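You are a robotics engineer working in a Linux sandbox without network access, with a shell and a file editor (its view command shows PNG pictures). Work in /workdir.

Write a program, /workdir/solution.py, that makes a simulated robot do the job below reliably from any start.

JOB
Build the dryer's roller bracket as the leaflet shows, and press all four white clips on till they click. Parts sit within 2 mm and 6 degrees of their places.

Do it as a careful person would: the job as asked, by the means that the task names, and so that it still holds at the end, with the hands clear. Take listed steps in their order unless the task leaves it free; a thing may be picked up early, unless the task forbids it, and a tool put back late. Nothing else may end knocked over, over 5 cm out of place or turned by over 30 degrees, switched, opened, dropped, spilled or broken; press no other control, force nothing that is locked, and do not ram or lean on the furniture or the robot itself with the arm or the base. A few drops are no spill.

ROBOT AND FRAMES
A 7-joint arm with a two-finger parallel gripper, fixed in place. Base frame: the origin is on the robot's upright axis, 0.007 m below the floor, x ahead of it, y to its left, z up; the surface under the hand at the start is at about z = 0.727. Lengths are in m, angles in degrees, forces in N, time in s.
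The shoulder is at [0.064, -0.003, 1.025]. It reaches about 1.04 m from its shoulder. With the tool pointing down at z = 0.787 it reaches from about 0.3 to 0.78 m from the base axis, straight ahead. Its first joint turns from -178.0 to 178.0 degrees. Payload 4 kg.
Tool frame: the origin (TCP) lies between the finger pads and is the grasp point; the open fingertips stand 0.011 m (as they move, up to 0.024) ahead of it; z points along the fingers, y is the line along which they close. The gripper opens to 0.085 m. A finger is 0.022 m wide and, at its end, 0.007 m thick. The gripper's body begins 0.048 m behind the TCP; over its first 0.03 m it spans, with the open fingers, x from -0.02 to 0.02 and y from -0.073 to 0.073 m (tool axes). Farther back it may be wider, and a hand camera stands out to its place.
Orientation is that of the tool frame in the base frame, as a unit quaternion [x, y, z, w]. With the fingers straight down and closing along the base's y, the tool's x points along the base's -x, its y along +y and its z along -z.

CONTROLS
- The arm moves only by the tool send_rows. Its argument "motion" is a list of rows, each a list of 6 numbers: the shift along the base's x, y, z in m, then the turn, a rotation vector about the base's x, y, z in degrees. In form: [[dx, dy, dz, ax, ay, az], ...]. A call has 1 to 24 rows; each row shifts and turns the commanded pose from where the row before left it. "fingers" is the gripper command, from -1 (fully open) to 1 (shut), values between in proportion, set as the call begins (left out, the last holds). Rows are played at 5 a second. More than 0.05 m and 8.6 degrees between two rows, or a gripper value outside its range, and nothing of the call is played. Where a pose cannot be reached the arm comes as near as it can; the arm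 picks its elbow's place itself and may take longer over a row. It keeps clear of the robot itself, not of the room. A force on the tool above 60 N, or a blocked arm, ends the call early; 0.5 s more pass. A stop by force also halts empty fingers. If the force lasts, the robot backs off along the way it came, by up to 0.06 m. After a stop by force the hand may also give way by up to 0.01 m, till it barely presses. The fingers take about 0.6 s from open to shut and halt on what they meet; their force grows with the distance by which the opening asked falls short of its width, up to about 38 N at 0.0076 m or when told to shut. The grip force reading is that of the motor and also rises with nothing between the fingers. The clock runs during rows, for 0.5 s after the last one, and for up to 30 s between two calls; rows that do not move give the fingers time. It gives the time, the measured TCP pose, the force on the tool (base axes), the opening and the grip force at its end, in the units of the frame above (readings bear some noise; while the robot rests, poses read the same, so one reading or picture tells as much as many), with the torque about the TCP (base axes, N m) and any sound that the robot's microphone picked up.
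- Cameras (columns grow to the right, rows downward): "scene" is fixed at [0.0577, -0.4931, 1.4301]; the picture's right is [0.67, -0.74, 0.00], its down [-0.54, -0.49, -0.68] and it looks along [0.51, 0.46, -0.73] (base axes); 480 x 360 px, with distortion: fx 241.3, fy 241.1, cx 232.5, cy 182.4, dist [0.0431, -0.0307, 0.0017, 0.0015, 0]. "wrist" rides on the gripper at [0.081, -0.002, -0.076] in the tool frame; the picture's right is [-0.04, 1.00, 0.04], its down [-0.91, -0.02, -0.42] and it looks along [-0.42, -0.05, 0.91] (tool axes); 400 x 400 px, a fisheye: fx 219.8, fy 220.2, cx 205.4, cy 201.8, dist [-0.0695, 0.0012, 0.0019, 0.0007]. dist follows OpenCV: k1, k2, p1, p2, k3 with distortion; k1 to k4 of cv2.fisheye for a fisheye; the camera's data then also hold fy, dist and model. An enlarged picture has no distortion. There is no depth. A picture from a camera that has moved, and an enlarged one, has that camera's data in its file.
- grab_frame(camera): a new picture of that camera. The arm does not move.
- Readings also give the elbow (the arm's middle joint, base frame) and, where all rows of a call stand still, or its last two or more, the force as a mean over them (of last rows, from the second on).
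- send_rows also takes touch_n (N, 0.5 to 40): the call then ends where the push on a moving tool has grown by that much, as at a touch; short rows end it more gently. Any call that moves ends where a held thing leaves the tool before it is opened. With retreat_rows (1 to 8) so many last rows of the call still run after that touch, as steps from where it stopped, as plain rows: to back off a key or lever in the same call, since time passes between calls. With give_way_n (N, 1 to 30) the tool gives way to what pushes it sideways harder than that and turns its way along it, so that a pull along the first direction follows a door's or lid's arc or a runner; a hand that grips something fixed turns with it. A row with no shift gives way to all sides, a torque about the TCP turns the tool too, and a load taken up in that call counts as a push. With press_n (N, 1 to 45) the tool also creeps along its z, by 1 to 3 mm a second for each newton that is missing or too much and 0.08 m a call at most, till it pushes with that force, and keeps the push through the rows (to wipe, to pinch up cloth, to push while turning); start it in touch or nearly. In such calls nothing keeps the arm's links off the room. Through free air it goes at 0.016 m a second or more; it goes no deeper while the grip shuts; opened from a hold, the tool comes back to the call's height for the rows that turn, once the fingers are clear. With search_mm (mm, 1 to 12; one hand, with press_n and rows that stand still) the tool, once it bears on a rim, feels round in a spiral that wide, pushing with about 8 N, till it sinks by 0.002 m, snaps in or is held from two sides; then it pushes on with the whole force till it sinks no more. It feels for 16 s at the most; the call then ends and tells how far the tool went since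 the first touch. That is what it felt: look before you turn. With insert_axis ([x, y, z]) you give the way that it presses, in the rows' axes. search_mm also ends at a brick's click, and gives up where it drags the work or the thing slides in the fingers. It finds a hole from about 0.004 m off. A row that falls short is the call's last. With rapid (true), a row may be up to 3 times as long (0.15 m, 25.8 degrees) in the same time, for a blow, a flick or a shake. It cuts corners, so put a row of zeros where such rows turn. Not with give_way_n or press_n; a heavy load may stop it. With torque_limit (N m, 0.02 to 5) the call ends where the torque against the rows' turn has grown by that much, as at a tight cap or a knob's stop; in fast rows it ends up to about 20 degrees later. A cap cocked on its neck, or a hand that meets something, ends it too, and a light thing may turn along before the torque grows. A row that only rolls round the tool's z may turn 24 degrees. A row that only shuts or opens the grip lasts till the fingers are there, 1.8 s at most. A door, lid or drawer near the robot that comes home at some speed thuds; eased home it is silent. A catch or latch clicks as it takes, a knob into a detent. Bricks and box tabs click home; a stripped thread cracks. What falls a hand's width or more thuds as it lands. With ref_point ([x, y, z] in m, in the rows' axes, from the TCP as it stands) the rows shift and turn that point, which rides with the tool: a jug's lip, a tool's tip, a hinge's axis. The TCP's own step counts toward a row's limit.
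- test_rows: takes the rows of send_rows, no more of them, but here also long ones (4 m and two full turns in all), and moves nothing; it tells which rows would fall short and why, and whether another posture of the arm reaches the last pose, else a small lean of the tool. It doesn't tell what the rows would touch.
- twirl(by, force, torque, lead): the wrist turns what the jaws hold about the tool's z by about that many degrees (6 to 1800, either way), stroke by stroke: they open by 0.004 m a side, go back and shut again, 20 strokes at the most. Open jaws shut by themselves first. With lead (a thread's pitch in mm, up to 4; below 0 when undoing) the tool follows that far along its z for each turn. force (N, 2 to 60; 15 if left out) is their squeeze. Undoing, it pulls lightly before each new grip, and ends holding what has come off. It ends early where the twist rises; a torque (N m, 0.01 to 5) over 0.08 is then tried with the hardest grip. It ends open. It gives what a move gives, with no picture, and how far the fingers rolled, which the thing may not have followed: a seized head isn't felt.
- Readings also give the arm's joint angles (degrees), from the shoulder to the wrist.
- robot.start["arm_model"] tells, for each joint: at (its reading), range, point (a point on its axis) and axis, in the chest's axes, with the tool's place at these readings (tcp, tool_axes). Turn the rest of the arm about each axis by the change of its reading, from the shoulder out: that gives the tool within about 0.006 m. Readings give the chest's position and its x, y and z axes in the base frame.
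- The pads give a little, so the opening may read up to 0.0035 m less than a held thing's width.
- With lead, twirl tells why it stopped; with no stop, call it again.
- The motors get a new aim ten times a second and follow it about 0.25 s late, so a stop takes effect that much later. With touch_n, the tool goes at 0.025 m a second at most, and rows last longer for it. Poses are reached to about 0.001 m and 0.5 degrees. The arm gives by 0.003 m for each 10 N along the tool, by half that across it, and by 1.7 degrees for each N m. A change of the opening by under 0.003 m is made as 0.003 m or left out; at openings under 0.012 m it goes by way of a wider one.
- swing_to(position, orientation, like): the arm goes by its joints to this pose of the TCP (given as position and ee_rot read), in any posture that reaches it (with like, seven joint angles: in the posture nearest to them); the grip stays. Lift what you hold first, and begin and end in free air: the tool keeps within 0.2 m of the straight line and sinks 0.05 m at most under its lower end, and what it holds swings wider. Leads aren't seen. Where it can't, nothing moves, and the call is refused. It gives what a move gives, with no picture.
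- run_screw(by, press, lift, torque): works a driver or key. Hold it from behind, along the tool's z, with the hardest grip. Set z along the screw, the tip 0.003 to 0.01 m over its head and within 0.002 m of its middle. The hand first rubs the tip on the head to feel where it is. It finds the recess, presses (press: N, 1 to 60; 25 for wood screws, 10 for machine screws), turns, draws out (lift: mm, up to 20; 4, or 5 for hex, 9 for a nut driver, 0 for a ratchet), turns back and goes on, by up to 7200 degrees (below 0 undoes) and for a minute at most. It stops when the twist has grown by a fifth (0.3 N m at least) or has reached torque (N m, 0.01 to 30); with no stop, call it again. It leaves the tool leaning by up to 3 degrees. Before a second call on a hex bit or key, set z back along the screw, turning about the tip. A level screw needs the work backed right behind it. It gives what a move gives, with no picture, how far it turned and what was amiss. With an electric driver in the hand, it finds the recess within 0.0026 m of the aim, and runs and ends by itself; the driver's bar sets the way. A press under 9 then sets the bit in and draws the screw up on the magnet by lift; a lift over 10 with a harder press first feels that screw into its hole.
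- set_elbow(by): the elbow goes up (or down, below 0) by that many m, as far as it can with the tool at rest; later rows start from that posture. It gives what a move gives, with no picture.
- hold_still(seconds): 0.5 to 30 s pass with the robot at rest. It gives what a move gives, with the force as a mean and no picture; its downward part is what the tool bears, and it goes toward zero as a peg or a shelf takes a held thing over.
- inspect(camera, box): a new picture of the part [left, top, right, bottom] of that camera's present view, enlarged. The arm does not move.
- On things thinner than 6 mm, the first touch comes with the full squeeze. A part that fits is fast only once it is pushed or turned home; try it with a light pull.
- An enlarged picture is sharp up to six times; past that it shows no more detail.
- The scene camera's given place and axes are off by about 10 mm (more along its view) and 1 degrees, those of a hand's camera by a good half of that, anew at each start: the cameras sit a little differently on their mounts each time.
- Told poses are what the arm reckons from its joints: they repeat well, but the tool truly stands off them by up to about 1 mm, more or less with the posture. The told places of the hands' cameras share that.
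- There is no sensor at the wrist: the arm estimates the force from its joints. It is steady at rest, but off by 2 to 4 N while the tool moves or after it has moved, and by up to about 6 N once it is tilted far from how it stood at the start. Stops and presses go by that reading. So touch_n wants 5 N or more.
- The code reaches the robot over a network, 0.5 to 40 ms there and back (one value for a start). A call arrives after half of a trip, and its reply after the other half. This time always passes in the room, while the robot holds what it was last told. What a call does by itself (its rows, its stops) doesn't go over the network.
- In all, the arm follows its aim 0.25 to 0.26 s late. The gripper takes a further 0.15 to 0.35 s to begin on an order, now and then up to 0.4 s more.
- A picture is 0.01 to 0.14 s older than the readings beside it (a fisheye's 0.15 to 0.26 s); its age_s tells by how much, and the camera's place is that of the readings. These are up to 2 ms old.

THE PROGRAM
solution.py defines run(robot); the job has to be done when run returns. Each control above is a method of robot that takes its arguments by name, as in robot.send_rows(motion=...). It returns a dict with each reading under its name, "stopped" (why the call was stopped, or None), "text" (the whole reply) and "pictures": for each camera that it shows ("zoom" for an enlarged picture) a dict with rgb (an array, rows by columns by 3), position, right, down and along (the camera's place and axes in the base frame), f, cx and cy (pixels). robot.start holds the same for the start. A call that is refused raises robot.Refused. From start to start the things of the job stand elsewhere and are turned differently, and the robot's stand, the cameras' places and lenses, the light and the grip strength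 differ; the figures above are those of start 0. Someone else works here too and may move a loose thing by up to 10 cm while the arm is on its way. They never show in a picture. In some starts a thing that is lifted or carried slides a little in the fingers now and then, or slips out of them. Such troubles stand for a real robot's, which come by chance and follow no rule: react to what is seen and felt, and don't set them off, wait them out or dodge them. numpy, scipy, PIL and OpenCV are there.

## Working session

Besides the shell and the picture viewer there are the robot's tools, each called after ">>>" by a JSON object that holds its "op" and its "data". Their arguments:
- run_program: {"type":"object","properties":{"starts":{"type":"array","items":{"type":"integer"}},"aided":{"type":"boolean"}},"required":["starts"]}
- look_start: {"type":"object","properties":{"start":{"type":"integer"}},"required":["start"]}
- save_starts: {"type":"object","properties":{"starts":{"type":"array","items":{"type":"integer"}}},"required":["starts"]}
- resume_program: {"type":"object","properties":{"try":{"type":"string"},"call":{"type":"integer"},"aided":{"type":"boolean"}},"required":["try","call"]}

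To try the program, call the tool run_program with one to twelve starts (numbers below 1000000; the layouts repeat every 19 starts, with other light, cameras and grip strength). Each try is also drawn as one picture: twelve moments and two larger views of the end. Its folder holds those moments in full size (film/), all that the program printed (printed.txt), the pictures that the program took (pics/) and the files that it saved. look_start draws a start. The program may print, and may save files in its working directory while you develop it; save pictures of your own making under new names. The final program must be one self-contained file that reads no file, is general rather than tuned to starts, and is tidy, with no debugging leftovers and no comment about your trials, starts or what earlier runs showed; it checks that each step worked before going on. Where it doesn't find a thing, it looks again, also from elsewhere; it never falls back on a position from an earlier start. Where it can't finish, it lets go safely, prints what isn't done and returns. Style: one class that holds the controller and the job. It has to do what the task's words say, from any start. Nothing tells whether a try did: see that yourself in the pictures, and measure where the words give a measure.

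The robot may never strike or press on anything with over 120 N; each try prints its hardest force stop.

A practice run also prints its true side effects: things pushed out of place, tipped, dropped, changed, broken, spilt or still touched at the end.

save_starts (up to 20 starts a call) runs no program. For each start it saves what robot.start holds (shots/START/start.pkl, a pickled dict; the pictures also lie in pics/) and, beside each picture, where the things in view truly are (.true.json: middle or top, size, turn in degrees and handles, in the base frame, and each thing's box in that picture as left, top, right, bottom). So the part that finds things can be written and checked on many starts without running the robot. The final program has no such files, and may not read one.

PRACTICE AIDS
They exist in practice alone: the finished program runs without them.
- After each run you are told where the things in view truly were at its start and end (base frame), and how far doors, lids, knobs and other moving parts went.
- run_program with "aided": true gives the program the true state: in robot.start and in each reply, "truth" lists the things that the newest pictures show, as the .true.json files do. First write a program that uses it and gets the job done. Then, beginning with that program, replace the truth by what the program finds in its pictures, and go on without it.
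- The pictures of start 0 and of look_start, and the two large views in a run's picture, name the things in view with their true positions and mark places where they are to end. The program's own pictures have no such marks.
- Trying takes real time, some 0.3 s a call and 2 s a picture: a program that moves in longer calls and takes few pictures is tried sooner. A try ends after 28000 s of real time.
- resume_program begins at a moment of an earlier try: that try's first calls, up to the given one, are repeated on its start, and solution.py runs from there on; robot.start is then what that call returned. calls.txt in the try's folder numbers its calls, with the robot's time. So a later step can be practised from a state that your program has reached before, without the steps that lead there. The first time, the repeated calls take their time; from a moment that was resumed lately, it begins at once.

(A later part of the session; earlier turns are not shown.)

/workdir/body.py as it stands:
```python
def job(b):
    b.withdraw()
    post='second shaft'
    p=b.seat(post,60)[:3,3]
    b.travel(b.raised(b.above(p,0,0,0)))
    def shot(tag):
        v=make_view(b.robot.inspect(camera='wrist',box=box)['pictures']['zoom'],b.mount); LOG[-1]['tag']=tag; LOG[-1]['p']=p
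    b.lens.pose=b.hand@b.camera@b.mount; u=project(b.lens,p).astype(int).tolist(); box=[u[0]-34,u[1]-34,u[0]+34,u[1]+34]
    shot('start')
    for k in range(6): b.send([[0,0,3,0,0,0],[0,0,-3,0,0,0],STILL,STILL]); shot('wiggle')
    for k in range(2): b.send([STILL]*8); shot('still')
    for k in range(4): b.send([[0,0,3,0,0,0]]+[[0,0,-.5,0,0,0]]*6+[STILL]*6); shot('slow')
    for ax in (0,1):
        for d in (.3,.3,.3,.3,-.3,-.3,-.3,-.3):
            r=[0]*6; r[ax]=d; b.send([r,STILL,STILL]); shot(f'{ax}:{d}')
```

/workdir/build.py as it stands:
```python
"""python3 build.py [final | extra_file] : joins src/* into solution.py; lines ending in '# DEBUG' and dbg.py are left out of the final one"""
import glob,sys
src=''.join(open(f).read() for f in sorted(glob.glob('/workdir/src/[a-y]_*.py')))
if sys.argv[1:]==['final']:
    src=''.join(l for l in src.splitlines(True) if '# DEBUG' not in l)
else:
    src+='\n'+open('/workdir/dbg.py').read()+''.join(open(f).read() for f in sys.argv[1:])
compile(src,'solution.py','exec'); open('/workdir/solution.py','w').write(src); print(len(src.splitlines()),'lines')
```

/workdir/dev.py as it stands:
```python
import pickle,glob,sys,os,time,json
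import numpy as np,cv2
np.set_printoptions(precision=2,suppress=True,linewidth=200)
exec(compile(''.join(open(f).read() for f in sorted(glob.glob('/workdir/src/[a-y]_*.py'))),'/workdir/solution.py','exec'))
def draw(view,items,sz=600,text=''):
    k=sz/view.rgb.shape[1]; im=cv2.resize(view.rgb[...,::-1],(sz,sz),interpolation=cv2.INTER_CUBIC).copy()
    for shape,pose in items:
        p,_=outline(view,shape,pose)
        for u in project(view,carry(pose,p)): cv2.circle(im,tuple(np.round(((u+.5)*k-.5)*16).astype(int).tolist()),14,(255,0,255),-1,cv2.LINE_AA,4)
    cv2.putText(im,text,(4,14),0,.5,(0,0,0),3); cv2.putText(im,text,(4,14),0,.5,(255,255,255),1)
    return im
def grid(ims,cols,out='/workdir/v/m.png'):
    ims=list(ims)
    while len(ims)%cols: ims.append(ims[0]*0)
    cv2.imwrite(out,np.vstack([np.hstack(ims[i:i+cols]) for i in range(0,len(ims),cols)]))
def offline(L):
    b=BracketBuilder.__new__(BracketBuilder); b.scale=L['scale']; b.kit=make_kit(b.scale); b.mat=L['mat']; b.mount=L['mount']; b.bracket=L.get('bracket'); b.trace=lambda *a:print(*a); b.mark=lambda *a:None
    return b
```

```bash
cd /workdir && cat src/h_pick.py src/i_place.py
```

```text
    # ------------------------------------------------------------ choosing a grip

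    def strain(self, hand):
        """A cost for how hard a pose is on the arm."""
        roll = abs(wrap(heading(hand[:3, 1]) + 90 - self.bearing(hand[:3, 3])))
        short = max(28 - self.slack(hand), 0)
        return ((short / 8) ** 4 + (roll / 70) ** 2 + (max(roll - 140, 0) / 5) ** 2
                + ((180 - tilt_of(hand)) / 12) ** 2)

    def obstacles(self, point, but=None):
        """Points on the tops of what stands around a point."""
        steps = np.arange(-128, 129, 4.0)
        grid = point + np.array([(x, y, 0) for x in steps for y in steps]) @ self.mat.pose[:3, :3].T
        grid[:, 2] = self.ground(grid) + self.scenery(grid)
        things = [(self.kit[part.kind], part.pose) for part in self.loose if part is not but]
        things += self.mounted() + [(self.kit["bracket"], self.bracket)]
        points = np.vstack([grid, self.fixtures] + [carry(pose, shape.points) for shape, pose in things])
        return points[norm((points - point)[:, :2]) < 130]

    @staticmethod
    def crowding(hand, width, gap, obstacles):
        """A cost for how near the hand and its camera come to some points."""
        points = local(hand, obstacles)
        boxes = np.vstack([hand_boxes(width, gap), [[(30, -32, -150), (112, 32, -52)]]])
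        aside = np.maximum(boxes[:, None, 0, :2] - points[:, :2], points[:, :2] - boxes[:, None, 1, :2]).max(axis=2)
        room = np.maximum(aside, 3 * (points[:, 2] - boxes[:, None, 1, 2])).min(axis=1, initial=99)
        return float(np.sum(np.clip(5 - room, 0, None) ** 2))

    def grip_on(self, part, yaw, lean):
        """The tool's pose, in the part's frame, that takes the part across its middle."""
        size = PARTS[part.kind]
        bite = size.bite
        if tilt_of(part.pose) < 8:
            bite = max(bite, min(self.ground(part.pose[:3, 3]) - part.pose[2, 3], 0) + 0.2)
        back = 0.0 if size.period else np.clip(lean / 4, -5, 5)
        point = (bite + (FINGER_HALF_WIDTH - abs(back)) * abs(direction(lean)[1])) * UP
        if part.kind == "clip":
            point = point + 3.6 * self.scale * direction(90 - 2 * yaw)
        return hand_pose(point, yaw, lean, (-back, 0, fingertip(size.width * self.scale)))

    def best_turn(self, kind, seat, grip):
        """The seat, turned as the part's symmetry allows, that is easiest to reach with this grip."""
        turns = [seat @ pose_at(yaw=yaw) for yaw in range(0, 360, PARTS[kind].period or 15)]
        return min(turns, key=lambda turned: self.strain(turned @ grip))

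    def plan_grip(self, part, seat):
        """The grip, and the gap beside each finger, that keep clearest and reach both part and seat."""
        width = PARTS[part.kind].width * self.scale
        obstacles = self.obstacles(part.pose[:3, 3], part)
        if tilt_of(part.pose) < 8:
            obstacles = obstacles[obstacles[:, 2] > part.pose[2, 3] + (5 if PARTS[part.kind].peg else 3)]
        options = []
        for yaw in range(0, 360, 60 if part.kind == "clip" else 15):
            for lean in (-20, -10, 0, 5, 10, 15, 20, 26):
                grip = self.grip_on(part, yaw, lean)
                droop = 6 * grip[1, 1] ** 2 * (part.kind == "arm")
                options.append((droop + self.strain(part.pose @ grip)
                                + self.strain(self.best_turn(part.kind, seat, grip) @ grip), grip))
        best = SimpleNamespace(cost=np.inf)
        for strain, grip in sorted(options, key=lambda option: option[0]):
            for gap, risk in ((8, 0), (5, 1.5), (3, 5)):
                if strain + risk < best.cost:
                    cost = strain + risk + self.crowding(part.pose @ grip, width, gap, obstacles)
                    if cost < best.cost:
                        best = SimpleNamespace(cost=cost, grip=grip, gap=gap)
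        return best

    # ------------------------------------------------------------ picking

    def settle(self, goal, tolerance, **options):
        """Comes down onto a pose, and does so again while friction leaves the tool beside it."""
        arrived = self.move(goal, pace=12, rest=2, **options)
        for _ in range(3):
            if not arrived or (apart(goal, self.hand) < tolerance and abs((goal - self.hand)[2, 3]) < 0.8):
                break
            if (self.hand - goal)[2, 3] > 1.6:
                return False
            self.trim_aim()
            arrived = self.move(shifted(goal, 3 * UP + 1.5 * (goal - self.hand)[:3, 3]), goal, pace=6, rest=2)
        return arrived

    def withdraw(self):
        """Rises straight up to where the hand passes over everything."""
        for _ in range(2):
            if self.move(self.raised(self.aim), pace=20):
                break

    def holding(self, kind):
        return -4.5 < self.opening - PARTS[kind].width * self.scale < 3

    def hand_screen(self):
        return make_shape(1, blocks=hand_boxes(self.opening, 0)[[0, 1, 4, 5]]), self.hand

    def take(self, part, seat):
        """Picks a part up; returns the tool's pose in the part's frame, or None if that failed."""
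        size, shape = PARTS[part.kind], self.kit[part.kind]
        width = size.width * self.scale
        from_above = self.examine(part, heading((part.pose @ self.plan_grip(part, seat).grip)[:3, 0]))
        if from_above is None:
            self.forget(part)
            self.look_for(part.kind, part.pose[:3, 3])
            return None
        plan = self.plan_grip(part, seat)
        self.travel(shifted(part.pose @ plan.grip, (size.height + 22) * UP), opening=width + 2 * plan.gap)
        views = [from_above, self.close_view(self.middle(part.kind, part.pose), min(size.radius + 8, 55))]
        views[1].screens = [self.hand_screen()]
        fit = max((fit_shape(views, shape, shifted(part.pose, lift * UP), freedom(part.kind, 2, 4, 6))
                   for lift in (0, -3, 3)), key=lambda fit: fit.score)
        pose = fit.pose if tilt_of(fit.pose) > 5 else pose_at(fit.pose[:3, 3], heading(fit.pose[:3, 0]))
        fit = triangulate(views, shape, [pose, pose], size.height / 2 * self.scale * UP)
        self.mark(part.kind, fit, "hover", part.pose, 2)  # DEBUG
        if fit.score < FOUND:
            return None
        part.pose, goal = fit.pose, fit.pose @ plan.grip
        self.trace("plan", plan.cost, "gap", plan.gap, "lean", 180 - tilt_of(plan.grip), "slack", self.slack(goal))  # DEBUG
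        self.move(shifted(goal, (size.height + 6) * UP))
        if self.settle(goal, 0.8, touch_n=8):
            self.send([STILL] * 4, opening=max(width - 10, 0))
            self.trace("closed", self.opening - width, self.reading["gripper_force"])  # DEBUG
            if self.holding(part.kind):
                grip = np.linalg.inv(part.pose) @ self.hand
                self.forget(part)
                self.move(shifted(self.aim, 12 * UP), pace=5, rest=0)
                self.withdraw()
                return shifted(grip, grip[:3, 1] * (grip[:3, 1] @ (plan.grip - grip)[:3, 3]))
            self.send([STILL] * 3, opening=width + 2 * plan.gap)
        self.withdraw()
        return None

    def forget(self, part):
        self.loose = [other for other in self.loose if other is not part]

    def look_for(self, kind, point):
        """Looks for parts of a kind around the place where one has gone missing."""
        view = self.look_down(np.r_[point[:2], self.level])
        parts = self.spot(view, kind) if view else []
        for part in parts:
            part.stray = True
        self.remember(parts)

    def choose(self, kind):
        """The most promising loose part of a kind; surveys the table if none is known."""
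        for places in (None, NEAR_SURVEY, NEAR_SURVEY + FAR_SURVEY):
            if places:
                self.survey(places)
            parts = [part for part in self.loose if part.kind == kind and part.failures < 3]
            if parts:
                return max(parts, key=lambda part: part.score + 0.5 * part.stray - 0.2 * part.failures)
        raise RuntimeError(f"no loose {kind} was found")

    def measure_grip(self, kind, grip):
        """The tool's pose in the frame of the part that it holds; None if the part is not seen there."""
        shape, pose = self.kit[kind], self.hand @ np.linalg.inv(grip)
        if kind == "arm":
            views = [self.close_view(carry(pose, (x * self.scale, 0, 3)), 32) for x in (-64, 24)]
        else:
            views = [self.close_view(self.middle(kind, pose), PARTS[kind].radius + 10)]
        for view in views:
            view.screens = [self.hand_screen()]
        fit = fit_shape(views, shape, pose, freedom(kind, 0.5, 0.05, 3 * (kind == "arm")))
        self.mark(kind, fit, "held", pose, len(views))  # DEBUG
        swung = [pose_at(pose[:3, 3] + rise * UP, turn=angle * self.hand[:3, 1]) @ shifted(pose, -pose[:3, 3])
                 for rise in (0, -5) for angle in (0, -8, 8, -18, 18)]
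        slid = max((fit_shape(views, shape, match.pose, freedom(kind, 3, 3, 6))
                    for match in search_shape(views[0], shape, swung, 10, 0.4)[:4]), key=lambda fit: fit.score)
        self.mark(kind, slid, "free", pose, 0)  # DEBUG
        if slid.score > fit.score + (0.2 if apart(fit.pose, pose) < 1.1 else -0.05):
            fit = slid
            self.mark(kind, fit, "SLID", pose, len(views))  # DEBUG
        return np.linalg.inv(fit.pose) @ self.hand if fit.score > 0.35 else None

    # ------------------------------------------------------------ mounting

    def aim_at(self, kind, post, hand):
        """Measures the post that a part goes on, or both pins for the arm; tells whether they were seen."""
        if kind != "arm":
            return self.measure_post(post, hand)
        if not self.measure_post("stop pin", hand):
            return False
        pin = self.seat("stop pin", 0)[:3, 3]
        if not self.measure_post("pivot", hand):
            return False
        pivot = self.seat("pivot", 0)
        self.bracket = pose_at(pivot[:3, 3], heading(pin - pivot[:3, 3])) @ np.linalg.inv(pivot) @ self.bracket
        return True

    def feel_in(self, start, depth):
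        """Sinks by `depth` while circling, so that a bore slips over its post; tells whether it did."""
        for radius, sunk in ((1.0, 0.0), (2.0, 0.8)):
            path = [shifted(start, radius * (0.2 + 0.8 * share) * direction(1260 * share) - depth * max(share, sunk) * UP)
                    for share in np.linspace(0, 1, 21)]
            self.move(*path, shifted(start, -depth * UP), rest=2)
            short = (self.hand - start)[2, 3] + depth
            self.trace("feel", radius, (self.hand - self.aim)[:3, 3], self.reading["ft_force"])  # DEBUG
            if short < 1.2:
                return True
        return False

    def put_on(self, step, grip):
        """Lowers the held part onto its post."""
        kind, post, height = step
        turn = np.linalg.inv(self.seat(post, height)) @ self.best_turn(kind, self.seat(post, height), grip)
        if not self.aim_at(kind, post, self.seat(post, height) @ turn @ grip):
            raise RuntimeError("post not seen")
        shoulder = POSTS["pivot" if kind == "arm" else post].shoulder
        rim = shoulder + TIP_LENGTH * (kind == "clip")
        for _ in range(3):
            self.travel(self.seat(post, shoulder + TIP_LENGTH + 14) @ turn @ grip)
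            grip = self.measure_grip(kind, grip) if self.holding(kind) else None
            if grip is None:
                return
            self.move(self.seat(post, shoulder + TIP_LENGTH + 5) @ turn @ grip, pace=12)
            start = self.seat(post, rim + 1) @ turn @ grip
            if self.settle(start, 0.5, touch_n=8) and self.feel_in(start, 4.5):
                break
        tips = carry(grip, [(side, 0, fingertip(self.opening)) for side in (-FINGER_HALF_WIDTH, FINGER_HALF_WIDTH)])
        goal = self.seat(post, height + 0.3 + max(1 - tips[:, 2].min(), 0)) @ turn @ grip
        drop = (goal - self.aim)[2, 3]
        arrived = self.move(shifted(self.aim, np.r_[(self.hand - self.aim)[:2, 3], drop]), pace=5, rest=2, touch_n=10)
        self.trace("lowered", arrived, (self.hand - goal)[:3, 3], self.reading["ft_force"])  # DEBUG

    def press_clip(self, post, height):
        """Presses on a clip's hub, a fingertip on each side of the post; tells whether it clicked."""
        hub = self.seat(post, height + PARTS["clip"].height)[:3, 3]
        start = min((hand_pose(hub + 4 * UP, self.bearing(hub), lean, (-FINGER_HALF_WIDTH * np.sign(lean), 0, fingertip(11)))
                     for lean in (0, 8, 14, 20, 26)), key=self.strain)
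        self.travel(shifted(start, 10 * UP), opening=11)
        self.settle(start, 0.5)
        clicked = False
        for _ in range(20):
            force = np.array(self.reading["ft_force"])
            if clicked or force[2] > 50 or apart(self.hand, start) > 4:
                break
            self.send([np.r_[force[:2] / 6 * (force[2] > 5), -min(3, (56 - force[2]) / 4), 0, 0, 0], STILL, STILL])
            clicked = any(word in str(self.reading.get("heard")) for word in ("snap", "click"))
            self.trace("press", (self.hand - start)[:3, 3], self.reading["ft_force"], self.reading.get("heard"))  # DEBUG
        self.move(start, pace=6)
        self.send([STILL] * 2, opening=20)
        return clicked

    def sits(self, step, post):
        """Looks whether the step's part sits in its place on a post; one that hangs higher counts as loose."""
        kind, _, height = step
        view = self.post_view(post, self.aim, (80, 0), min(PARTS[kind].radius, 29) + 22)
        match = search_shape(view, self.kit[post], [self.bracket], 4, 0.25)[0]
        view.screens.append((self.kit[kind], self.seat(*step[1:])))
        fit = fit_shape([view], self.kit[post], match.pose, (1, 1, 0, 0, 0, 0), (0.8, 0.5, 0.4))
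        self.mark(post, fit, "tip", self.bracket, 0)  # DEBUG
        seat = self.seat(*step[1:])
        view.screens[-1] = (self.kit[post], self.bracket)
        fit = fit_shape([view], self.kit[kind], seat, freedom(kind, 0.3, 1, 0))
        self.mark(kind, fit, "seated", seat)  # DEBUG
        if fit.score > FOUND and (fit.pose - seat)[2, 3] < 1.8 + 2 * (kind == "clip"):
            return True
        top = self.seat(post, POSTS[post].shoulder + TIP_LENGTH)[2, 3]
        hung = self.identify(view, kind, seat[:3, 3], 6, np.arange(top, seat[2, 3], -4))
        self.mark(kind, hung, "HUNG", seat)  # DEBUG
        if hung:
            hung.stray = True
            self.loose.append(hung)
        return False

    def mount_part(self, step):
        kind, post, height = step
        for _ in range(8):
            self.trace("=====", step)  # DEBUG
            part = self.choose(kind)
            grip = self.take(part, self.seat(post, height))
            if grip is None:
                part.failures += 1
                continue
            self.lost_at = None if self.holding(kind) else self.hand[:3, 3]
            if self.holding(kind):
                self.put_on(step, grip)
            self.send([STILL] * 3, opening=PARTS[kind].width * self.scale + 10)
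            self.withdraw()
            if all(self.sits(step, pin) for pin in (("pivot", "stop pin") if kind == "arm" else (post,))):
                return
            self.look_for(kind, self.hand[:3, 3] if self.lost_at is None else self.lost_at)
        raise RuntimeError(f"the {kind} would not go on")

    def assemble(self):
        for step in STEPS[len(self.done):]:
            self.mount_part(step)
            if step[0] == "clip":
                self.press_clip(*step[1:])
                self.sits(step, step[1])
            self.done.append(step)
            self.checkpoint()  # DEBUG

    def build(self):
        washers = self.find_mat()
        if not any(self.calibrate(washer) for washer in sorted(washers, key=lambda point: abs(norm((point - self.shoulder)[:2]) - 540))):
            raise RuntimeError("the camera could not be calibrated")
        if (self.mat.pose[:3, 3] - self.shoulder) @ self.mat.pose[:3, 1] < 0:
            self.mat.pose = self.mat.pose @ pose_at(yaw=180)
        self.survey(NEAR_SURVEY)
        self.checkpoint()  # DEBUG
        self.assemble()
```

```bash
cd /workdir && cat src/c_geom.py src/d_shapes.py src/e_detect.py dbg.py
```

```text
# ---------------------------------------------------------------- geometry

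def pose_at(point=(0, 0, 0), yaw=0.0, turn=(0, 0, 0)):
    """A pose at a point: yawed about z, then turned by a rotation vector."""
    pose = np.eye(4)
    pose[:3, :3] = (Rotation.from_rotvec(np.array(turn, float), degrees=True)
                    * Rotation.from_euler("z", yaw, degrees=True)).as_matrix()
    pose[:3, 3] = point
    return pose


def hand_pose(point, yaw, lean=0.0, offset=(0, 0, 0)):
    """The tool pose that has `point` at `offset` in the tool's frame.

    The camera is on the side that `yaw` points to; the fingers lean toward that side.
    """
    return (pose_at(point, yaw) @ pose_at(turn=(180, 0, 0)) @ pose_at(turn=(0, lean, 0))
            @ pose_at(-np.asarray(offset, float)))


def shifted(pose, shift):
    return pose_at(shift) @ pose


def carry(pose, points):
    """Points of the pose's frame, in the frame that the pose is given in."""
    return np.asarray(points, float) @ pose[:3, :3].T + pose[:3, 3]


def local(pose, points):
    """Points in the pose's own frame."""
    return (np.asarray(points, float) - pose[:3, 3]) @ pose[:3, :3]


def turn_between(start, end):
    return Rotation.from_matrix(end[:3, :3] @ start[:3, :3].T).as_rotvec(degrees=True)


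def heading(vector):
    return float(np.degrees(np.arctan2(vector[1], vector[0])))


def direction(yaw):
    return np.array([np.cos(np.radians(yaw)), np.sin(np.radians(yaw)), 0.0])


def tilt_of(pose):
    return float(np.degrees(np.arccos(np.clip(pose[2, 2], -1, 1))))


def wrap(angle, period=360.0):
    return (angle + period / 2) % period - period / 2


def norm(vectors):
    return np.linalg.norm(vectors, axis=-1)


def unit(vectors):
    return vectors / np.maximum(norm(vectors), 1e-9)[..., None]


def apart(first, second):
    """The level distance between two poses."""
    return float(norm(first[:2, 3] - second[:2, 3]))


# ---------------------------------------------------------------- pictures

def make_view(picture, mount):
    """A picture with its camera; `mount` corrects the camera's told pose."""
    told = pose_at(np.asarray(picture["position"]) * 1000)
    axes = np.column_stack([picture["right"], picture["down"], picture["along"]])
    told[:3, :3] = Rotation.from_matrix(axes).as_matrix()
    fisheye = np.asarray(picture["dist"]) if picture.get("model") == "fisheye" else None
    return SimpleNamespace(
        rgb=np.asarray(picture["rgb"], np.uint8), told=told, pose=told @ mount, fisheye=fisheye,
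        focal=np.array([picture["f"], picture.get("fy", picture["f"])]),
        centre=np.array([picture["cx"], picture["cy"]]), screens=[])


def project(view, points):
    seen = local(view.pose, points)
    flat = seen[..., :2] / np.maximum(seen[..., 2:], 1e-3)
    if view.fisheye is not None:
        angle = np.arctan(norm(flat))
        bent = angle * np.polyval(np.r_[view.fisheye[::-1], 1], angle ** 2)
        flat = unit(flat) * bent[..., None]
    return flat * view.focal + view.centre


def sample(image, pixels):
    pixels = np.clip(pixels, -1e4, 1e4).astype(np.float32)
    return cv2.remap(image, pixels[..., 0], pixels[..., 1], cv2.INTER_LINEAR,
                     borderMode=cv2.BORDER_REPLICATE)


def in_picture(view, pixels, margin=1):
    size = np.array(view.rgb.shape[1::-1])
    return np.all((pixels >= margin) & (pixels <= size - 1 - margin), axis=-1)


def make_plan(view, pose, half, pitch):
    """The picture laid on the xy plane of a pose, with `pitch` mm to a pixel."""
    steps = np.arange(-int(half / pitch), int(half / pitch) + 1) * pitch
    xs, ys = np.meshgrid(steps, steps)
    points = carry(pose, np.dstack([xs, ys, np.zeros_like(xs)]))
    pixels = project(view, points)
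    shrink = pitch * view.focal[0] / abs(pose[2, 3] - view.pose[2, 3])
    smooth = cv2.GaussianBlur(view.rgb.astype(np.float32), (0, 0), max(0.4 * shrink, 0.4))
    return SimpleNamespace(rgb=sample(smooth, pixels), valid=in_picture(view, pixels),
                           points=points, pitch=pitch, eye=view.pose[:3, 3])


def mosaic(views, middle, half, pitch):
    """Joins views into one from far above, true at the height of its middle."""
    total, weights = 0, 1e-30
    for view in views:
        plan = make_plan(view, pose_at(middle), half, pitch)
        weight = (plan.valid * np.exp(-(norm((plan.points - plan.eye)[..., :2]) / 50) ** 2))[..., None]
        total, weights = total + weight * plan.rgb, weights + weight
    rgb, height = (total / weights)[::-1].astype(np.uint8), 1e4
    return SimpleNamespace(rgb=rgb, pose=pose_at(middle + height * UP, turn=(180, 0, 0)), fisheye=None,
                           focal=np.full(2, height / pitch), centre=np.full(2, len(rgb) // 2), screens=[])


def excess(rgb, more, less):
    """How far one colour channel exceeds another, from -1 to 1."""
    return (rgb[..., more] - rgb[..., less]) / (rgb[..., more] + rgb[..., less] + 20)


def is_blue(rgb):
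    return excess(rgb, 2, 0) > 0.07


def is_red(rgb):
    return (excess(rgb, 0, 1) > 0.17) & (excess(rgb, 0, 1) > 1.2 * excess(rgb, 1, 2))


def blobs(plan, mask):
    """The patches of a mask, holes filled, each with the rectangle around it."""
    labels, count = ndimage.label(ndimage.binary_fill_holes(mask & plan.valid))
    found = []
    for index, window in enumerate(ndimage.find_objects(labels), 1):
        points = plan.points[window][labels[window] == index]
        middle, size, yaw = cv2.minAreaRect(points[:, :2].astype(np.float32))
        found.append(SimpleNamespace(
            pose=pose_at((*middle, points[0, 2]), yaw + 90 * (size[1] > size[0])),
            length=max(size) + plan.pitch, width=min(size) + plan.pitch,
            area=len(points) * plan.pitch ** 2))
    return found


# ---------------------------------------------------------------- edge models

def make_shape(scale, rims=(), walls=(), lines=(), tubes=(), blocks=()):
    """The edges of a thing, and the solids that hide some of them.

    rims: level circles (x, y, radius, z); walls: upright cylinders (x, y, radius, z0, z1);
    lines: pairs of points; tubes: solids (x, y, bore, radius, z0, z1); blocks: corner pairs.
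    """
    points, tangents = [np.zeros((0, 3))], [np.zeros((0, 3))]
    for x, y, radius, z in rims:
        angles = np.linspace(0, 2 * np.pi, int(16 + 2.5 * radius), endpoint=False)
        spokes = np.column_stack([np.cos(angles), np.sin(angles), 0 * angles])
        points.append(spokes * radius + (x, y, z))
        tangents.append(np.cross(UP, spokes) * radius * angles[1])
    for start, end in np.array(lines, float):
        count = int(2 * np.sqrt(norm(end - start))) + 1
        points.append(start + np.outer((np.arange(count) + 0.5) / count, end - start))
        tangents.append(np.tile((end - start) / count, (count, 1)))
    return SimpleNamespace(points=np.vstack(points) * scale, tangents=np.vstack(tangents),
                           walls=np.array(walls) * scale, tubes=np.array(tubes) * scale,
                           blocks=np.array(blocks) * scale)


def hidden(shape, points, eye):
    """Which points the shape's solids hide from the eye, all in the shape's frame."""
    skin = 0.15
    rays = eye - points + 1e-9
    hit = np.zeros(len(points), bool)
    for x, y, bore, radius, bottom, top in shape.tubes:
        span = (np.array([bottom + skin, top - skin]) - points[:, 2:]) / rays[:, 2:]
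        enter, leave = np.clip(np.sort(span, axis=1), 0, 1).T
        start, way = points[:, :2] - (x, y), rays[:, :2]
        closest = np.clip(-np.sum(start * way, axis=1) / np.sum(way * way, axis=1), enter, leave)
        radii = [norm(start + way * at[:, None]) for at in (closest, enter, leave)]
        hit |= (leave > enter) & (radii[0] < radius - skin) & (np.maximum(*radii[1:]) > bore + skin)
    for low, high in shape.blocks:
        span = np.sort([(low + skin - points) / rays, (high - skin - points) / rays], axis=0)
        hit |= np.maximum(span[0].max(axis=1), 0) < np.minimum(span[1].min(axis=1), 1)
    return hit


def outline(view, shape, pose):
    """Points and tangents, in the shape's frame, of the edges that a view shows."""
    eye = local(pose, view.pose[:3, 3])
    points, tangents = [shape.points], [shape.tangents]
    for x, y, radius, bottom, top in shape.walls:
        toward = eye[:2] - (x, y)
        if norm(toward) > radius + 0.2 * abs(eye[2]):
            spread = np.degrees(np.arccos(radius / norm(toward)))
            heights = np.linspace(bottom, top, int(np.sqrt(top - bottom) * 3) + 2)[1:-1]
            for side in (-spread, spread):
                foot = direction(heading(toward) + side) * radius + (x, y, 0)
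                points.append(foot + np.outer(heights, UP))
                tangents.append(np.tile(UP * (top - bottom) / len(heights), (len(heights), 1)))
    points, tangents = np.vstack(points), np.vstack(tangents)
    placed = carry(pose, points)
    shown = ~hidden(shape, points, eye) & in_picture(view, project(view, placed), 3)
    for screen, where in view.screens:
        shown &= ~hidden(screen, local(where, placed), local(where, view.pose[:3, 3]))
    return points[shown], tangents[shown]


def contrast(rgb):
    """Colours in a space where a step means about the same in light and in shade."""
    red, green, blue = np.moveaxis(np.log(rgb.astype(np.float32) + 40) * 100, -1, 0)
    return np.dstack([(red + green + blue) / 3, red - green, (red + green) / 2 - blue])


def find_edges(view, image, pose, points, tangents, reach):
    """For each model point, the nearest clear edge across it within `reach` mm."""
    placed = carry(pose, points)
    pixels = project(view, placed)
    along = unit(project(view, carry(pose, points + 0.1 * tangents)) - pixels)
    across = along[:, ::-1] * (1, -1)
    per_mm = view.focal[0] / local(view.pose, placed)[:, 2]
    span = max(reach * np.median(per_mm), 2.5)
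    steps = np.arange(-int(2 * span) - 2, int(2 * span) + 3) / 2
    ruler = pixels[:, None] + across[:, None] * steps[:, None]
    profile = np.mean([sample(image, ruler + along[:, None] * side) for side in (-3, -1, 1, 3)], axis=0)
    slope = norm(profile[:, 2:] - profile[:, :-2])
    before, here, after = slope[:, :-2], slope[:, 1:-1], slope[:, 2:]
    clear = here ** 2 / (here ** 2 + EDGE_STEP ** 2) * ((here >= before) & (here > after))
    merit = clear * here ** 0.3 * np.exp(-(steps[2:-2] / span) ** 2)
    best = np.arange(len(points)), merit.argmax(axis=1)
    bend = np.minimum((before - 2 * here + after)[best], -1e-6)
    offset = steps[2:-2][best[1]] + np.clip((before - after)[best] / bend / 4, -0.25, 0.25)
    pixels = pixels + across * offset[:, None]
    row = pixels[:, None] + along[:, None] * np.array([[-1], [0], [1]])
    steep, flat = (np.sum((sample(image, row + way[:, None]) - sample(image, row - way[:, None])) ** 2, axis=(1, 2))
                   for way in (across, along))
    aligned = np.clip(1.4 * (steep - flat) / (steep + flat + 1e-6), 0, 1)
    return SimpleNamespace(view=view, points=points, across=across, per_mm=per_mm, span=span,
                           pixels=pixels, weight=clear[best] * aligned)


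def edge_errors(edges, pose, scale=1.0):
    """How many pixels the model's edges lie from the found ones."""
    shown = project(edges.view, carry(pose, edges.points * scale))
    return np.sum((shown - edges.pixels) * edges.across, axis=1)


def fit_shape(views, shape, pose, doubt, reaches=(2.0, 1.2, 0.7, 0.5)):
    """Moves a shape onto the edges in some views.

    `doubt` tells how far the pose may be off along and about its own axes. The
    result's score is the share of the shape's outline that was found in place.
    """
    images = [cv2.GaussianBlur(contrast(view.rgb), (0, 0), 0.9) for view in views]
    doubt, state, found = np.asarray(doubt, float), np.zeros(6), []

    def placed(values):
        return pose @ pose_at(values[:3] * doubt[:3], turn=values[3:] * doubt[3:])

    def errors(values):
        where = placed(values)
        return np.concatenate([edge_errors(edges, where) for edges in found])

    for reach in reaches:
        outlines = [outline(view, shape, placed(state)) for view in views]
        found = [find_edges(view, image, placed(state), *seen, reach)
                 for view, image, seen in zip(views, images, outlines) if len(seen[0]) > 8]
        if not found:
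            return SimpleNamespace(pose=pose, score=0.0, edges=[])
        weight = np.concatenate([edges.weight for edges in found])
        slack = np.concatenate([np.full(len(edges.points), edges.span / 3) for edges in found])
        now = errors(state)
        slopes = np.column_stack([(errors(state + step) - now) / 0.01 for step in np.eye(6) * 0.01])
        change = np.zeros(6)
        for _ in range(4):
            trust = slopes.T * (0.2 * weight / (1 + ((now + slopes @ change) / slack) ** 2) ** 2)
            change = -np.linalg.solve(trust @ slopes + np.eye(6), trust @ now + state)
        state = state + change
    near = np.concatenate([np.maximum(0.3 * edges.per_mm, 1.2) for edges in found])
    score = np.mean(weight * np.exp(-(errors(state) / near) ** 4))
    return SimpleNamespace(pose=placed(state), score=float(score), edges=found)


def edge_field(plan):
    """Each pixel's edge as a vector at twice its angle, of length 0 to 1."""
    image = cv2.GaussianBlur(contrast(plan.rgb), (0, 0), 0.8)
    down, right = np.gradient(image, axis=(0, 1))
    field = np.dstack([np.sum(right ** 2 - down ** 2, axis=2), np.sum(2 * right * down, axis=2)])
    field /= (ndimage.maximum_filter(norm(field), 3) + (1.5 * EDGE_STEP) ** 2)[..., None]
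    return (field * ndimage.binary_erosion(plan.valid, iterations=2)[..., None]).astype(np.float32)


def match_edges(field, points, tangents):
    """How well edges at `points` (pixels from the middle) match at each place of a field."""
    cells = np.round(points[:, :2]).astype(int)
    half = np.abs(cells).max(axis=0)
    angle = 2 * np.arctan2(tangents[:, 0], -tangents[:, 1])
    stamp = np.zeros((2 * half[1] + 1, 2 * half[0] + 1, 2), np.float32)
    shares = norm(tangents) / norm(tangents).sum()
    np.add.at(stamp, tuple((cells + half).T[::-1]), (np.array([np.cos(angle), np.sin(angle)]) * shares).T)
    return sum(cv2.filter2D(field[..., k], -1, stamp[..., k], borderType=cv2.BORDER_CONSTANT) for k in (0, 1))


def search_shape(view, shape, poses, radius, pitch):
    """Slides each pose level by up to `radius` to its best match; the best come first."""
    middle = carry(poses[0], shape.points).mean(axis=0)
    size = norm(carry(poses[0], shape.points) - middle).max()
    plan = make_plan(view, pose_at(middle), radius + 1.3 * size, pitch)
    field = edge_field(plan)
    allowed = norm(plan.points - middle) <= radius

    def laid(points):
        rays = points - plan.eye
        return plan.eye + rays * (middle[2] - plan.eye[2]) / rays[:, 2:]

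    found = []
    for pose in poses:
        points, tangents = outline(view, shape, pose)
        if len(points) > 8:
            flat = laid(carry(pose, points))
            scores = match_edges(field, (flat - middle) / pitch,
                                 laid(carry(pose, points + 0.1 * tangents)) - flat) * allowed
            best = np.unravel_index(scores.argmax(), scores.shape)
            found.append(SimpleNamespace(pose=shifted(pose, plan.points[best] - middle),
                                         score=float(scores[best])))
    return sorted(found, key=lambda match: -match.score)



def triangulate(views, shape, poses, anchor):
    """Slides a shape onto each view by itself, then puts its `anchor` where the sight lines meet."""
    fits = [fit_shape([view], shape, pose, (2, 2, 0.1, 0, 0, 0), (0.8, 0.5, 0.4)) for view, pose in zip(views, poses)]
    points = [carry(fit.pose, anchor) for fit in fits]
    rays = [unit(point - view.pose[:3, 3]) for view, point in zip(views, points)]
    across = [np.eye(3) - np.outer(ray, ray) for ray in rays]
    meeting = np.linalg.solve(sum(across), sum(matrix @ point for matrix, point in zip(across, points)))
    return SimpleNamespace(pose=shifted(fits[0].pose, meeting - points[0]), score=min(fit.score for fit in fits),
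                           miss=float(2 * norm(across[0] @ (meeting - points[0]))))

# ---------------------------------------------------------------- the kit

def rectangle(half_length, near, far, z):
    corners = [(-half_length, near, z), (half_length, near, z), (half_length, far, z), (-half_length, far, z)]
    return [(corners[k - 1], corners[k]) for k in range(4)]


def stepped_post(x, y, foot, shoulder, radius=5.95, tip=4.15):
    top = shoulder + TIP_LENGTH
    return dict(rims=[(x, y, radius, foot), (x, y, radius, shoulder), (x, y, tip, shoulder), (x, y, tip - 1, top)],
                walls=[(x, y, radius, foot, shoulder), (x, y, tip, shoulder, top - 1.8)],
                tubes=[(x, y, -1, radius, 0, shoulder), (x, y, -1, tip, 0, top - 1)])


def joined(*pieces):
    return {key: [item for piece in pieces for item in piece.get(key, ())]
            for key in ("rims", "walls", "lines", "tubes", "blocks")}


def make_kit(scale):
    """The edge models of the bracket and its parts, each standing on z = 0."""
    corners = [14 * direction(90 + 120 * k) for k in range(3)]
    posts = {name: stepped_post(**vars(post)) for name, post in POSTS.items()}
    drawings = dict(
        posts,
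        bracket=joined(
            *(post for name, post in posts.items() if name != "stud"),
            dict(rims=[(x, y, 3.9, 22) for x in (-149, 149) for y in (-36, 33)],
                 lines=rectangle(164.85, -54.8, 54.8, 16.9) + rectangle(157.8, -44.7, 43.2, 20.6)
                 + [((-157.8, 43.2, 35), (157.8, 43.2, 35))],
                 blocks=[((-158, 43.2, 0), (158, 45.5, 35))])),
        arm=joined(
            stepped_post(0, 0, 3.5, 26.8),
            dict(rims=[(-72, 0, 6.5, 3.5), (42, 0, 4, 3.5)],
                 lines=list(np.array(rectangle(70, -14, 14, 3.5)) - (17, 0, 0)),
                 blocks=[((-87, -14, 0), (53, 14, 3.5))])),
        bushing=dict(rims=[(0, 0, 10.45, 11.7), (0, 0, 7.1, 12), (0, 0, 10.45, 0.3)],
                     walls=[(0, 0, 10.45, 0, 12)], tubes=[(0, 0, 6.3, 10.45, 0.3, 11.7)]),
        washer=dict(rims=[(0, 0, 13.5, 2), (0, 0, 6.4, 1.9), (0, 0, 13.5, 0.3)],
                    tubes=[(0, 0, 6.4, 13.6, 0.2, 2.1)]),
        roller=dict(rims=[(0, 0, 28.9, 20.5), (0, 0, 20.9, 22), (0, 0, 11, 22), (0, 0, 6.3, 21.3), (0, 0, 28.9, 1.4)],
                    walls=[(0, 0, 28.9, 1.4, 20.5)], tubes=[(0, 0, 6.3, 28.9, 1.4, 20.5)]),
        pulley=dict(rims=[(0, 0, 24.3, 19.7), (0, 0, 6.25, 19.4), (0, 0, 24.3, 1.9)],
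                    walls=[(0, 0, 21.3, 2, 18)], tubes=[(0, 0, 6.25, 21.3, 0, 19), (0, 0, 7, 24.3, 18, 19.7)]),
        clip=dict(rims=[(x, y, 2.78, 6) for x, y, _ in corners] + [(0, 0, 8.5, 5.6), (0, 0, 4.4, 5.3)],
                  lines=[[corners[k - 1] * share + corners[k - 2] * (1 - share) - corners[k] * 0.15 + 3 * UP
                          for share in (0.15, 0.85)] for k in range(3)],
                  tubes=[(0, 0, 4.4, 8.5, 0, 5.3)] + [(x, y, -1, 2.78, 0, 6) for x, y, _ in corners]))
    return {kind: make_shape(scale, **drawing) for kind, drawing in drawings.items()}



def freedom(kind, across, along, tilt):
    """The doubt about a part's pose; a round part's turn about its axis is left alone."""
    return across, across, along, tilt, tilt, 6 * bool(PARTS[kind].period)


def stances(kind, scale, tipped):
    """The ways in which a part may lie on the plane z = 0."""
    size = PARTS[kind]
    yaws = range(0, size.period or 1, 2 if kind == "arm" else 10)
    tilts = [(0, 0)]
    if tipped:
        angles = dict(clip=(25,), arm=()).get(kind, (15, 30, 45, 65, 90))
        tilts = [(tilt, way) for tilt in angles for way in range(0, 360, 45 if tilt < 40 else 24)]
    return [pose_at((size.height / 2, size.radius, 0) @ direction(tilt) * scale * UP, yaw, tilt * direction(way))
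            @ pose_at(-size.height / 2 * scale * UP) for tilt, way in tilts for yaw in yaws]


def fingertip(opening):
    return float(np.interp(opening, *FINGERTIPS))


def hand_boxes(width, gap):
    """Corner pairs of the room that the hand takes while it closes by `gap` a side onto a width."""
    tip, inner, outer = fingertip(width), width / 2, width / 2 + gap
    half = np.array([[(-11, inner, -99), (11, outer + 8, tip)], [(-11, inner, -99), (11, outer + 15, tip - 18)],
                     [(-20, inner, -99), (20, outer + 32, tip - 38)], [(-38, -1, -250), (38, 73, -48)]])
    return np.vstack([half, np.sort(half * (1, -1, 1), axis=1)])

# ---------------------------------------------------------------- finding things

def depth_in(mat, points):
    """How far inside the mat's rim some points lie."""
    return np.min((mat.length / 2, mat.width / 2) - np.abs(local(mat.pose, points)[..., :2]), axis=-1)


def washer_edges(view, point, scale):
    """The edges, at scale 1, of the washer nearest a point; None if there is none."""
    plan = make_plan(view, pose_at(point), 60, 0.5)
    reds = [blob for blob in blobs(plan, is_red(plan.rgb)) if 19 < blob.width <= blob.length < 38]
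    if not reds:
        return None
    red = min(reds, key=lambda blob: norm(blob.pose[:3, 3] - point))
    guess = plan.eye + (red.pose[:3, 3] - plan.eye) * 27.4 * scale / red.width - UP
    fit = fit_shape([view], make_kit(scale)["washer"], pose_at(guess), (5, 5, 8, 0, 0, 0))
    if fit.score < 0.6:
        return None
    fit.edges[0].points = fit.edges[0].points / scale
    return fit.edges[0]



def ring(radius, z, count=24):
    return np.array([radius * direction(yaw) + z * UP for yaw in np.arange(count) * 360 / count])


def colour_at(view, points):
    return np.median(sample(view.rgb, project(view, points)[None])[0], axis=0)


def rim_colours(view, shape, pose):
    """The colours just inside and just outside a shape's silhouette, all the way round."""
    hull = cv2.convexHull(project(view, carry(pose, shape.points)).astype(np.float32))[:, 0]
    hull = np.vstack([hull, hull[:1]])
    lengths = np.r_[0, np.cumsum(norm(np.diff(hull, axis=0)))]
    rim = np.column_stack([np.interp(np.linspace(0, lengths[-1], 32), lengths, axis) for axis in hull.T])
    middle = rim.mean(axis=0)
    return sample(view.rgb, middle + np.multiply.outer((0.86, 1.2), rim - middle)).astype(float)


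def has_colour(view, kind, shape, pose, scale):
    """Whether a part of this kind, lying so, would have the colours that the view shows."""
    size = PARTS[kind]
    eye = local(pose, view.pose[:3, 3])
    face, inner = (colour_at(view, carry(pose, ring(radius, size.height * (eye[2] > 0)) * scale))
                   for radius in (size.face, 15))
    warmth = excess(face, 0, 2)
    dark_rim = face.sum() < 0.65 * inner.sum() or (tilt_of(pose) > 60 and face.max() < 120)
    if kind == "bushing":
        inside, outside = excess(rim_colours(view, shape, pose), 0, 2)
        return warmth > 0.17 and not is_red(face) and np.percentile(inside - outside, 30) > 0.05
    return dict(washer=is_red(face), clip=abs(warmth) < 0.12, roller=dark_rim, arm=warmth > 0.03,
                pulley=warmth > 0.02 and not dark_rim)[kind]


def likely_places(view, kind, shape, height):
    """Scores and points of the places where a view may show a part's top at this height."""
    plan = make_plan(view, pose_at((*view.pose[:2, 3], height)), 170, 0.8)
    field = edge_field(plan)
    top = shape.points[:, 2] > 0.45 * shape.points[:, 2].max()
    scores = np.max([match_edges(field, shape.points[top] @ pose[:3, :3].T / plan.pitch,
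                                 shape.tangents[top] @ pose[:3, :3].T)
                     for pose in stances(kind, 1, False)], axis=0)
    if kind == "bushing":
        warmth = ndimage.median_filter(excess(plan.rgb, 0, 2) * ~is_red(plan.rgb), 3).clip(0.1)
        glow = ndimage.gaussian_filter(ndimage.white_tophat(warmth, 31) * plan.valid, 6)
        scores = np.maximum(scores * (glow > 0.02), (8 * glow).clip(0, 0.5) + glow)
    peaks = (scores == ndimage.maximum_filter(scores, 25)) & (scores > 0.33)
    return list(zip(scores[peaks], plan.points[peaks]))
import pickle, sys, time
np.set_printoptions(precision=2, suppress=True, linewidth=220, legacy='1.25')
LOG = []; TXT = open('log.txt', 'w'); CALLS = [0]; TRUTH = [[]]
def _trace(self, *a):
    print(f"[{CALLS[0]} {self.reading['time']:.0f}s p{len(LOG)-1}]", *[round(x, 2) if isinstance(x, float) else x for x in a], file=TXT, flush=True)
BracketBuilder.trace = _trace
class Spy:
    def __init__(s, r): s.r = r; s.start = r.start; s.Refused = r.Refused; s.last = r.start; s.calls = open('moves.txt', 'w')
    def __getattr__(s, n):
        def f(**k):
            r = getattr(s.r, n)(**k); CALLS[0] += 1
            fr = sys._getframe(1); st = []
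            while fr and len(st) < 5: st.append(fr.f_code.co_name); fr = fr.f_back
            if 'position' in r:
                s.last = r
                std = ('time','position','ee_rot','ft_force','wrist_torque','opening','gripper_force','joint','elbow','chest','mean force')
                print(CALLS[0], '<'.join(x for x in st if x not in ('send','move','run'))[:28], len(k.get('motion', [])), np.sum(k.get('motion', [[0]*6]), 0)[:3] * 1000, {a: b for a, b in k.items() if a not in ('motion','like','orientation','position')} or '', np.array(r['position']) * 1000, 'F', r['ft_force'], 'op', round(r['opening'] * 1000, 1), r['gripper_force'], np.round(r['joint angles']).astype(int), [l[:150] for l in r['text'].split('\n') if not l.startswith(std)] or '', file=s.calls, flush=True)
            for c, p in r.get('pictures', {}).items():
                TRUTH[0] = r.get('truth') or []
                LOG.append(dict(tag=st[1], pic=p, reading={a: s.last[a] for a in ('position','ee_rot','opening')}, truth=r.get('truth'), call=CALLS[0], fits=[]))
            return r
        return f
def dump(**k): pickle.dump(dict(log=LOG, **k), open('log.pkl', 'wb'))
import copy, traceback
STATES = {}
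def _mark(self, kind, fit, label, ref=None, n=1):
    if fit is None: return self.trace(label, kind, 'NONE')
    for e in LOG[len(LOG) - n:]: e['fits'] = [(kind, fit.pose, f"{label} {fit.score:.2f}")]
    if ref is None: self.trace(label, kind, fit.score, fit.pose[:3, 3], 'tilt', tilt_of(fit.pose))
    else:
        R = pose_at(yaw=heading(self.hand[:3, 0]))[:3, :3]
        self.trace(label, kind, fit.score, (fit.pose - ref)[:3, 3] @ R, f'miss {fit.miss:.2f}' if hasattr(fit, 'miss') else np.round(turn_between(ref, fit.pose) @ R, 1))
def _checkpoint(self):
    STATES[CALLS[0]] = copy.deepcopy({k: v for k, v in vars(self).items() if k not in ('robot', 'reading', 'hand', 'kit')}); self.trace('checkpoint', CALLS[0])
BracketBuilder.mark = _mark; BracketBuilder.checkpoint = _checkpoint
def run(robot):
    b = BracketBuilder(Spy(robot))
    try: b.build(); print('built', round(b.reading['time']))
    except Exception as e: print(len(b.done), repr(e)); print(traceback.format_exc(), file=TXT, flush=True)
    finally: dump(mount=b.mount, mat=b.mat, scale=b.scale, bracket=b.bracket, truth=robot.start.get('truth'), states=STATES)
```

```bash
cd /workdir && cat show.py summ.py res.py; ls runs | tail -8; grep -n "=====" runs/014_start13/log.txt | tail -4; tail -32 runs/014_start13/log.txt | cut -c1-190
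```

```text
"""show.py RUN idx-expr|label cols size"""
from dev import *
L=pickle.load(open(glob.glob('runs/'+sys.argv[1])[0]+'/log.pkl','rb')); kit=make_kit(L['scale']); d=L['log']
idx=eval(sys.argv[2]) if not sys.argv[2].isalpha() else [i for i,e in enumerate(d) if e['fits'] and e['fits'][0][2].startswith(sys.argv[2])]
raw=len(sys.argv)>5
grid([draw(make_view(d[i]['pic'],L['mount']),[] if raw else [(kit[k],p) for k,p,_ in d[i]['fits']],int(sys.argv[4]),f"{i} "+(d[i]['fits'][0][2] if d[i]['fits'] else d[i]['tag'])) for i in idx],int(sys.argv[3]))
"""summ.py GLOB : anomalies of each run, and statistics over all"""
import re,sys,glob,numpy as np
S={}
for r in sorted(glob.glob('runs/'+sys.argv[1])):
    out=[];last=None;snaps=[]
    for l in open(r+'/log.txt'):
        m=re.match(r'\[(\d+) \d+s p(-?\d+)\] (.*)',l)
        if not m:
            if 'Error' in l and not l.startswith(' '): out.append(l.strip())
            continue
        t=re.sub(r'\[ ','[',re.sub(' +',' ',m[3])); w=t.split(); n=[float(x) for x in re.findall(r'-?\d+\.?\d*',t)]; bad=False
        if w[0]=='=====': bad=t==last; last=t; t=re.sub(r"[=(),'\d.]",'',t)+'AGAIN'
        elif 'NONE' in t or w[0].isupper(): bad=True
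        elif w[0] in('hover','held','seated','post','free'):
            S.setdefault(w[0]+' '+w[1],[]).append(n[:5])
            bad=(n[0]<.5 and w[0]!='free') or (w[0]=='held' and abs(n[1])>.9) or (w[0]=='post' and (n[4]>.9 or max(map(abs,n[1:4]))>3)) or (w[0]=='seated' and abs(n[3])>1.5 and w[1]!='clip')
        elif w[0]=='feel': bad=n[0]>1 or n[3]>1.2
        elif w[0]=='lowered': bad='False' in t or n[2]>1.8
        elif w[0]=='plan': bad=n[0]>12
        elif w[0]=='press' and 'None' not in t: snaps.append(round(n[5]))
        if bad: out.append(f"{m[1]}/p{m[2]} {t}")
    for l in open(r+'/moves.txt'):
        m=re.search(r"\] (\[['\"].*)",l)
        if m and 'heard: snap' not in l: out.append('MV '+' '.join(l.split()[:2])[:24]+' '+m[1][2:60])
    print('##',r[5:],'snaps',snaps,*['\n  '+o[:110] for o in out[:int(sys.argv[2]) if len(sys.argv)>2 else 12]])
if len(sys.argv)>3:
    for k in sorted(S):
        a=np.array(S[k]); print(k,len(a),'score %.2f/%.2f'%(a[:,0].min(),np.median(a[:,0])),*['%.2f±%.2f'%(c.mean(),c.std()) for c in a.T[1:]])
"""res.py RUN CALL [body.py]: builds a solution that resumes with the state of the last checkpoint at or before CALL"""
import sys,pickle,glob,base64,zlib,os
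S=pickle.load(open(glob.glob('runs/'+sys.argv[1])[0]+'/log.pkl','rb'))['states']
k=max(c for c in S if c<=int(sys.argv[2])); print('checkpoints',list(S),'using',k)
body=open(sys.argv[3]).read() if len(sys.argv)>3 else 'def job(b):\n    b.assemble()\n'
open('x_res.py','w').write(f'''
import base64, zlib
STATE = {base64.b64encode(zlib.compress(pickle.dumps(S[k])))!r}
{body}
def _build(b):
    vars(b).update(pickle.loads(zlib.decompress(base64.b64decode(STATE)))); b.kit = make_kit(b.scale); job(b)
def _init(b, robot): b.robot = robot; b.note(robot.start)
BracketBuilder.build = _build; BracketBuilder.__init__ = _init
''')
os.system('python3 build.py x_res.py')
010_start0
011_start0
012_start0
013_start0
014_start0
014_start13
014_start5
014_start8
198:[395 674s p107] ===== ('clip', 'first shaft', 60.7)
203:[404 687s p109] ===== ('clip', 'first shaft', 60.7)
205:[408 692s p111] ===== ('clip', 'first shaft', 60.7)
228:[452 773s p122] ===== ('clip', 'first shaft', 60.7)
[441 750s p120] held clip 0.61 [-0.03  0.08  0.  ] [ 0. -0. -0.]
[441 750s p120] free clip 0.67 [0.69 0.26 1.11] [ 0.8  0.7 -0.3]
[444 758s p120] feel 1.0 [-0.57 -0.    2.41] [0.6, 0.6, 3.2]
[445 763s p120] feel 2.0 [-0.77 -0.1   2.41] [-0.5, 0.9, 3.1]
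[446 764s p120] lowered True [-0.07 -0.5   6.61] [-0.2, 0.5, 6.5]
[450 769s p121] tip first shaft 0.35 [-1.23 -1.21  0.  ] [0. 0. 0.]
[450 769s p121] seated clip 0.23 [-0.04  0.03  0.23] [ 0.   0.  -1.5]
[450 769s p121] HUNG clip 0.63 [ 1.46 -0.32  8.99] [  -0.3   -1.4 -120.1]
[452 773s p122] ===== ('clip', 'first shaft', 60.7)
[454 776s p123] examine clip 0.59 [806.14  83.5  804.62] tilt 0.48
[456 779s p124] hover clip 0.59 [-0.01 -0.15  0.29] miss 0.23
[456 779s p124] plan 1.48 gap 8 lean 10.0 slack 31.39
[459 783s p124] closed 0.08 35.7
[465 789s p126] post first shaft 0.4 [-0.39 -1.27  3.66] miss 2.99
[469 794s p128] post first shaft 0.35 [-0.35 -1.66  4.02] miss 1.28
Traceback (most recent call last):
  File "solution.py", line 1270, in run
    try: b.build(); print('built', round(b.reading['time']))
         ~~~~~~~^^
  File "solution.py", line 1231, in build
    self.assemble()
    ~~~~~~~~~~~~~^^
  File "solution.py", line 1216, in assemble
    self.mount_part(step)
    ~~~~~~~~~~~~~~~^^^^^^
  File "solution.py", line 1206, in mount_part
    self.put_on(step, grip)
    ~~~~~~~~~~~^^^^^^^^^^^^
  File "solution.py", line 1136, in put_on
    raise RuntimeError("post not seen")
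RuntimeError: post not seen
```

```bash
cd /workdir && sed -n 186,222p runs/014_start13/log.txt | cut -c1-150; python3 show.py 014_start13 "range(108,129)" 7 230
```

```text
[372 640s p101] examine clip 0.69 [604.74 366.01 747.39] tilt 0.22
[374 642s p102] hover clip 0.68 [-0.01  0.01 -0.45] miss 0.04
[374 642s p102] plan 1.45 gap 8 lean 10.0 slack 134.47
[377 647s p102] closed 0.08 35.0
[383 655s p104] post first shaft 0.73 [ 0.31 -0.75  0.34] miss 0.20
[385 658s p105] held clip 0.61 [-0.05 -0.14  0.01] [-0.   0.  -0.4]
[385 658s p105] free clip 0.68 [0.95 0.11 1.47] [ 0.3 -0.1 -0.4]
[388 665s p105] feel 1.0 [-0.54  0.12  0.41] [-1.5, -0.4, 0.1]
[389 666s p105] lowered True [-0.54  0.22  0.1 ] [-1.4, 0.1, -0.2]
[393 670s p106] tip first shaft 0.25 [-3.01  0.05  0.  ] [0. 0. 0.]
[393 670s p106] seated clip 0.44 [-0.06  0.15  0.4 ] [ 0.   0.  -1.3]
[393 670s p106] HUNG clip 0.56 [ 0.64 -0.17  1.82] [-2.9  0.7 -0.3]
[395 674s p107] ===== ('clip', 'first shaft', 60.7)
[397 677s p108] examine clip 0.48 [805.54  83.87 800.16] tilt 0.34
[399 680s p109] hover clip 0.47 [ 0.02 -0.08 -0.7 ] miss 0.25
[399 680s p109] plan 1.5 gap 8 lean 10.0 slack 32.8
[402 684s p109] closed -10.32 0.0
[404 687s p109] ===== ('clip', 'first shaft', 60.7)
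[406 689s p110] examine clip NONE
[408 692s p111] ===== ('clip', 'first shaft', 60.7)
[410 696s p112] examine clip 0.65 [ 583.11 -218.28  748.55] tilt 0.32
[412 699s p113] hover clip 0.63 [ 0.02  0.07 -1.26] miss 0.12
[412 699s p113] plan 1.9 gap 8 lean 10.0 slack 204.63
[415 703s p113] closed 0.08 34.6
[421 712s p115] post first shaft 0.37 [ 0.34 -2.02  4.79] miss 2.13
[425 716s p117] post first shaft 0.43 [-0.07  0.01 -0.54] miss 0.10
[427 719s p118] held clip 0.62 [-0.01 -0.11  0.01] [ 0.  -0.  -0.9]
[427 719s p118] free clip 0.68 [0.92 0.11 1.39] [ 0.7  0.2 -1.1]
[430 726s p118] feel 1.0 [ 0.33 -0.42  2.2 ] [-2.6, 1.7, 2.4]
[431 732s p118] feel 2.0 [ 0.03 -0.42  2.2 ] [-3.0, 1.4, 4.0]
[433 733s p119] held clip 0.63 [-0.05 -0.27  0.01] [-0.  0.  0.]
[433 733s p119] free clip 0.67 [ 0.64 -0.11  1.03] [ 0.7  0.5 -0.2]
[438 743s p119] feel 1.0 [-0.04  0.12  2.21] [-1.9, 1.5, 3.6]
[439 749s p119] feel 2.0 [-0.94  0.12  2.11] [-0.8, 1.4, 4.6]
[441 750s p120] held clip 0.61 [-0.03  0.08  0.  ] [ 0. -0. -0.]
[441 750s p120] free clip 0.67 [0.69 0.26 1.11] [ 0.8  0.7 -0.3]
[444 758s p120] feel 1.0 [-0.57 -0.    2.41] [0.6, 0.6, 3.2]
```

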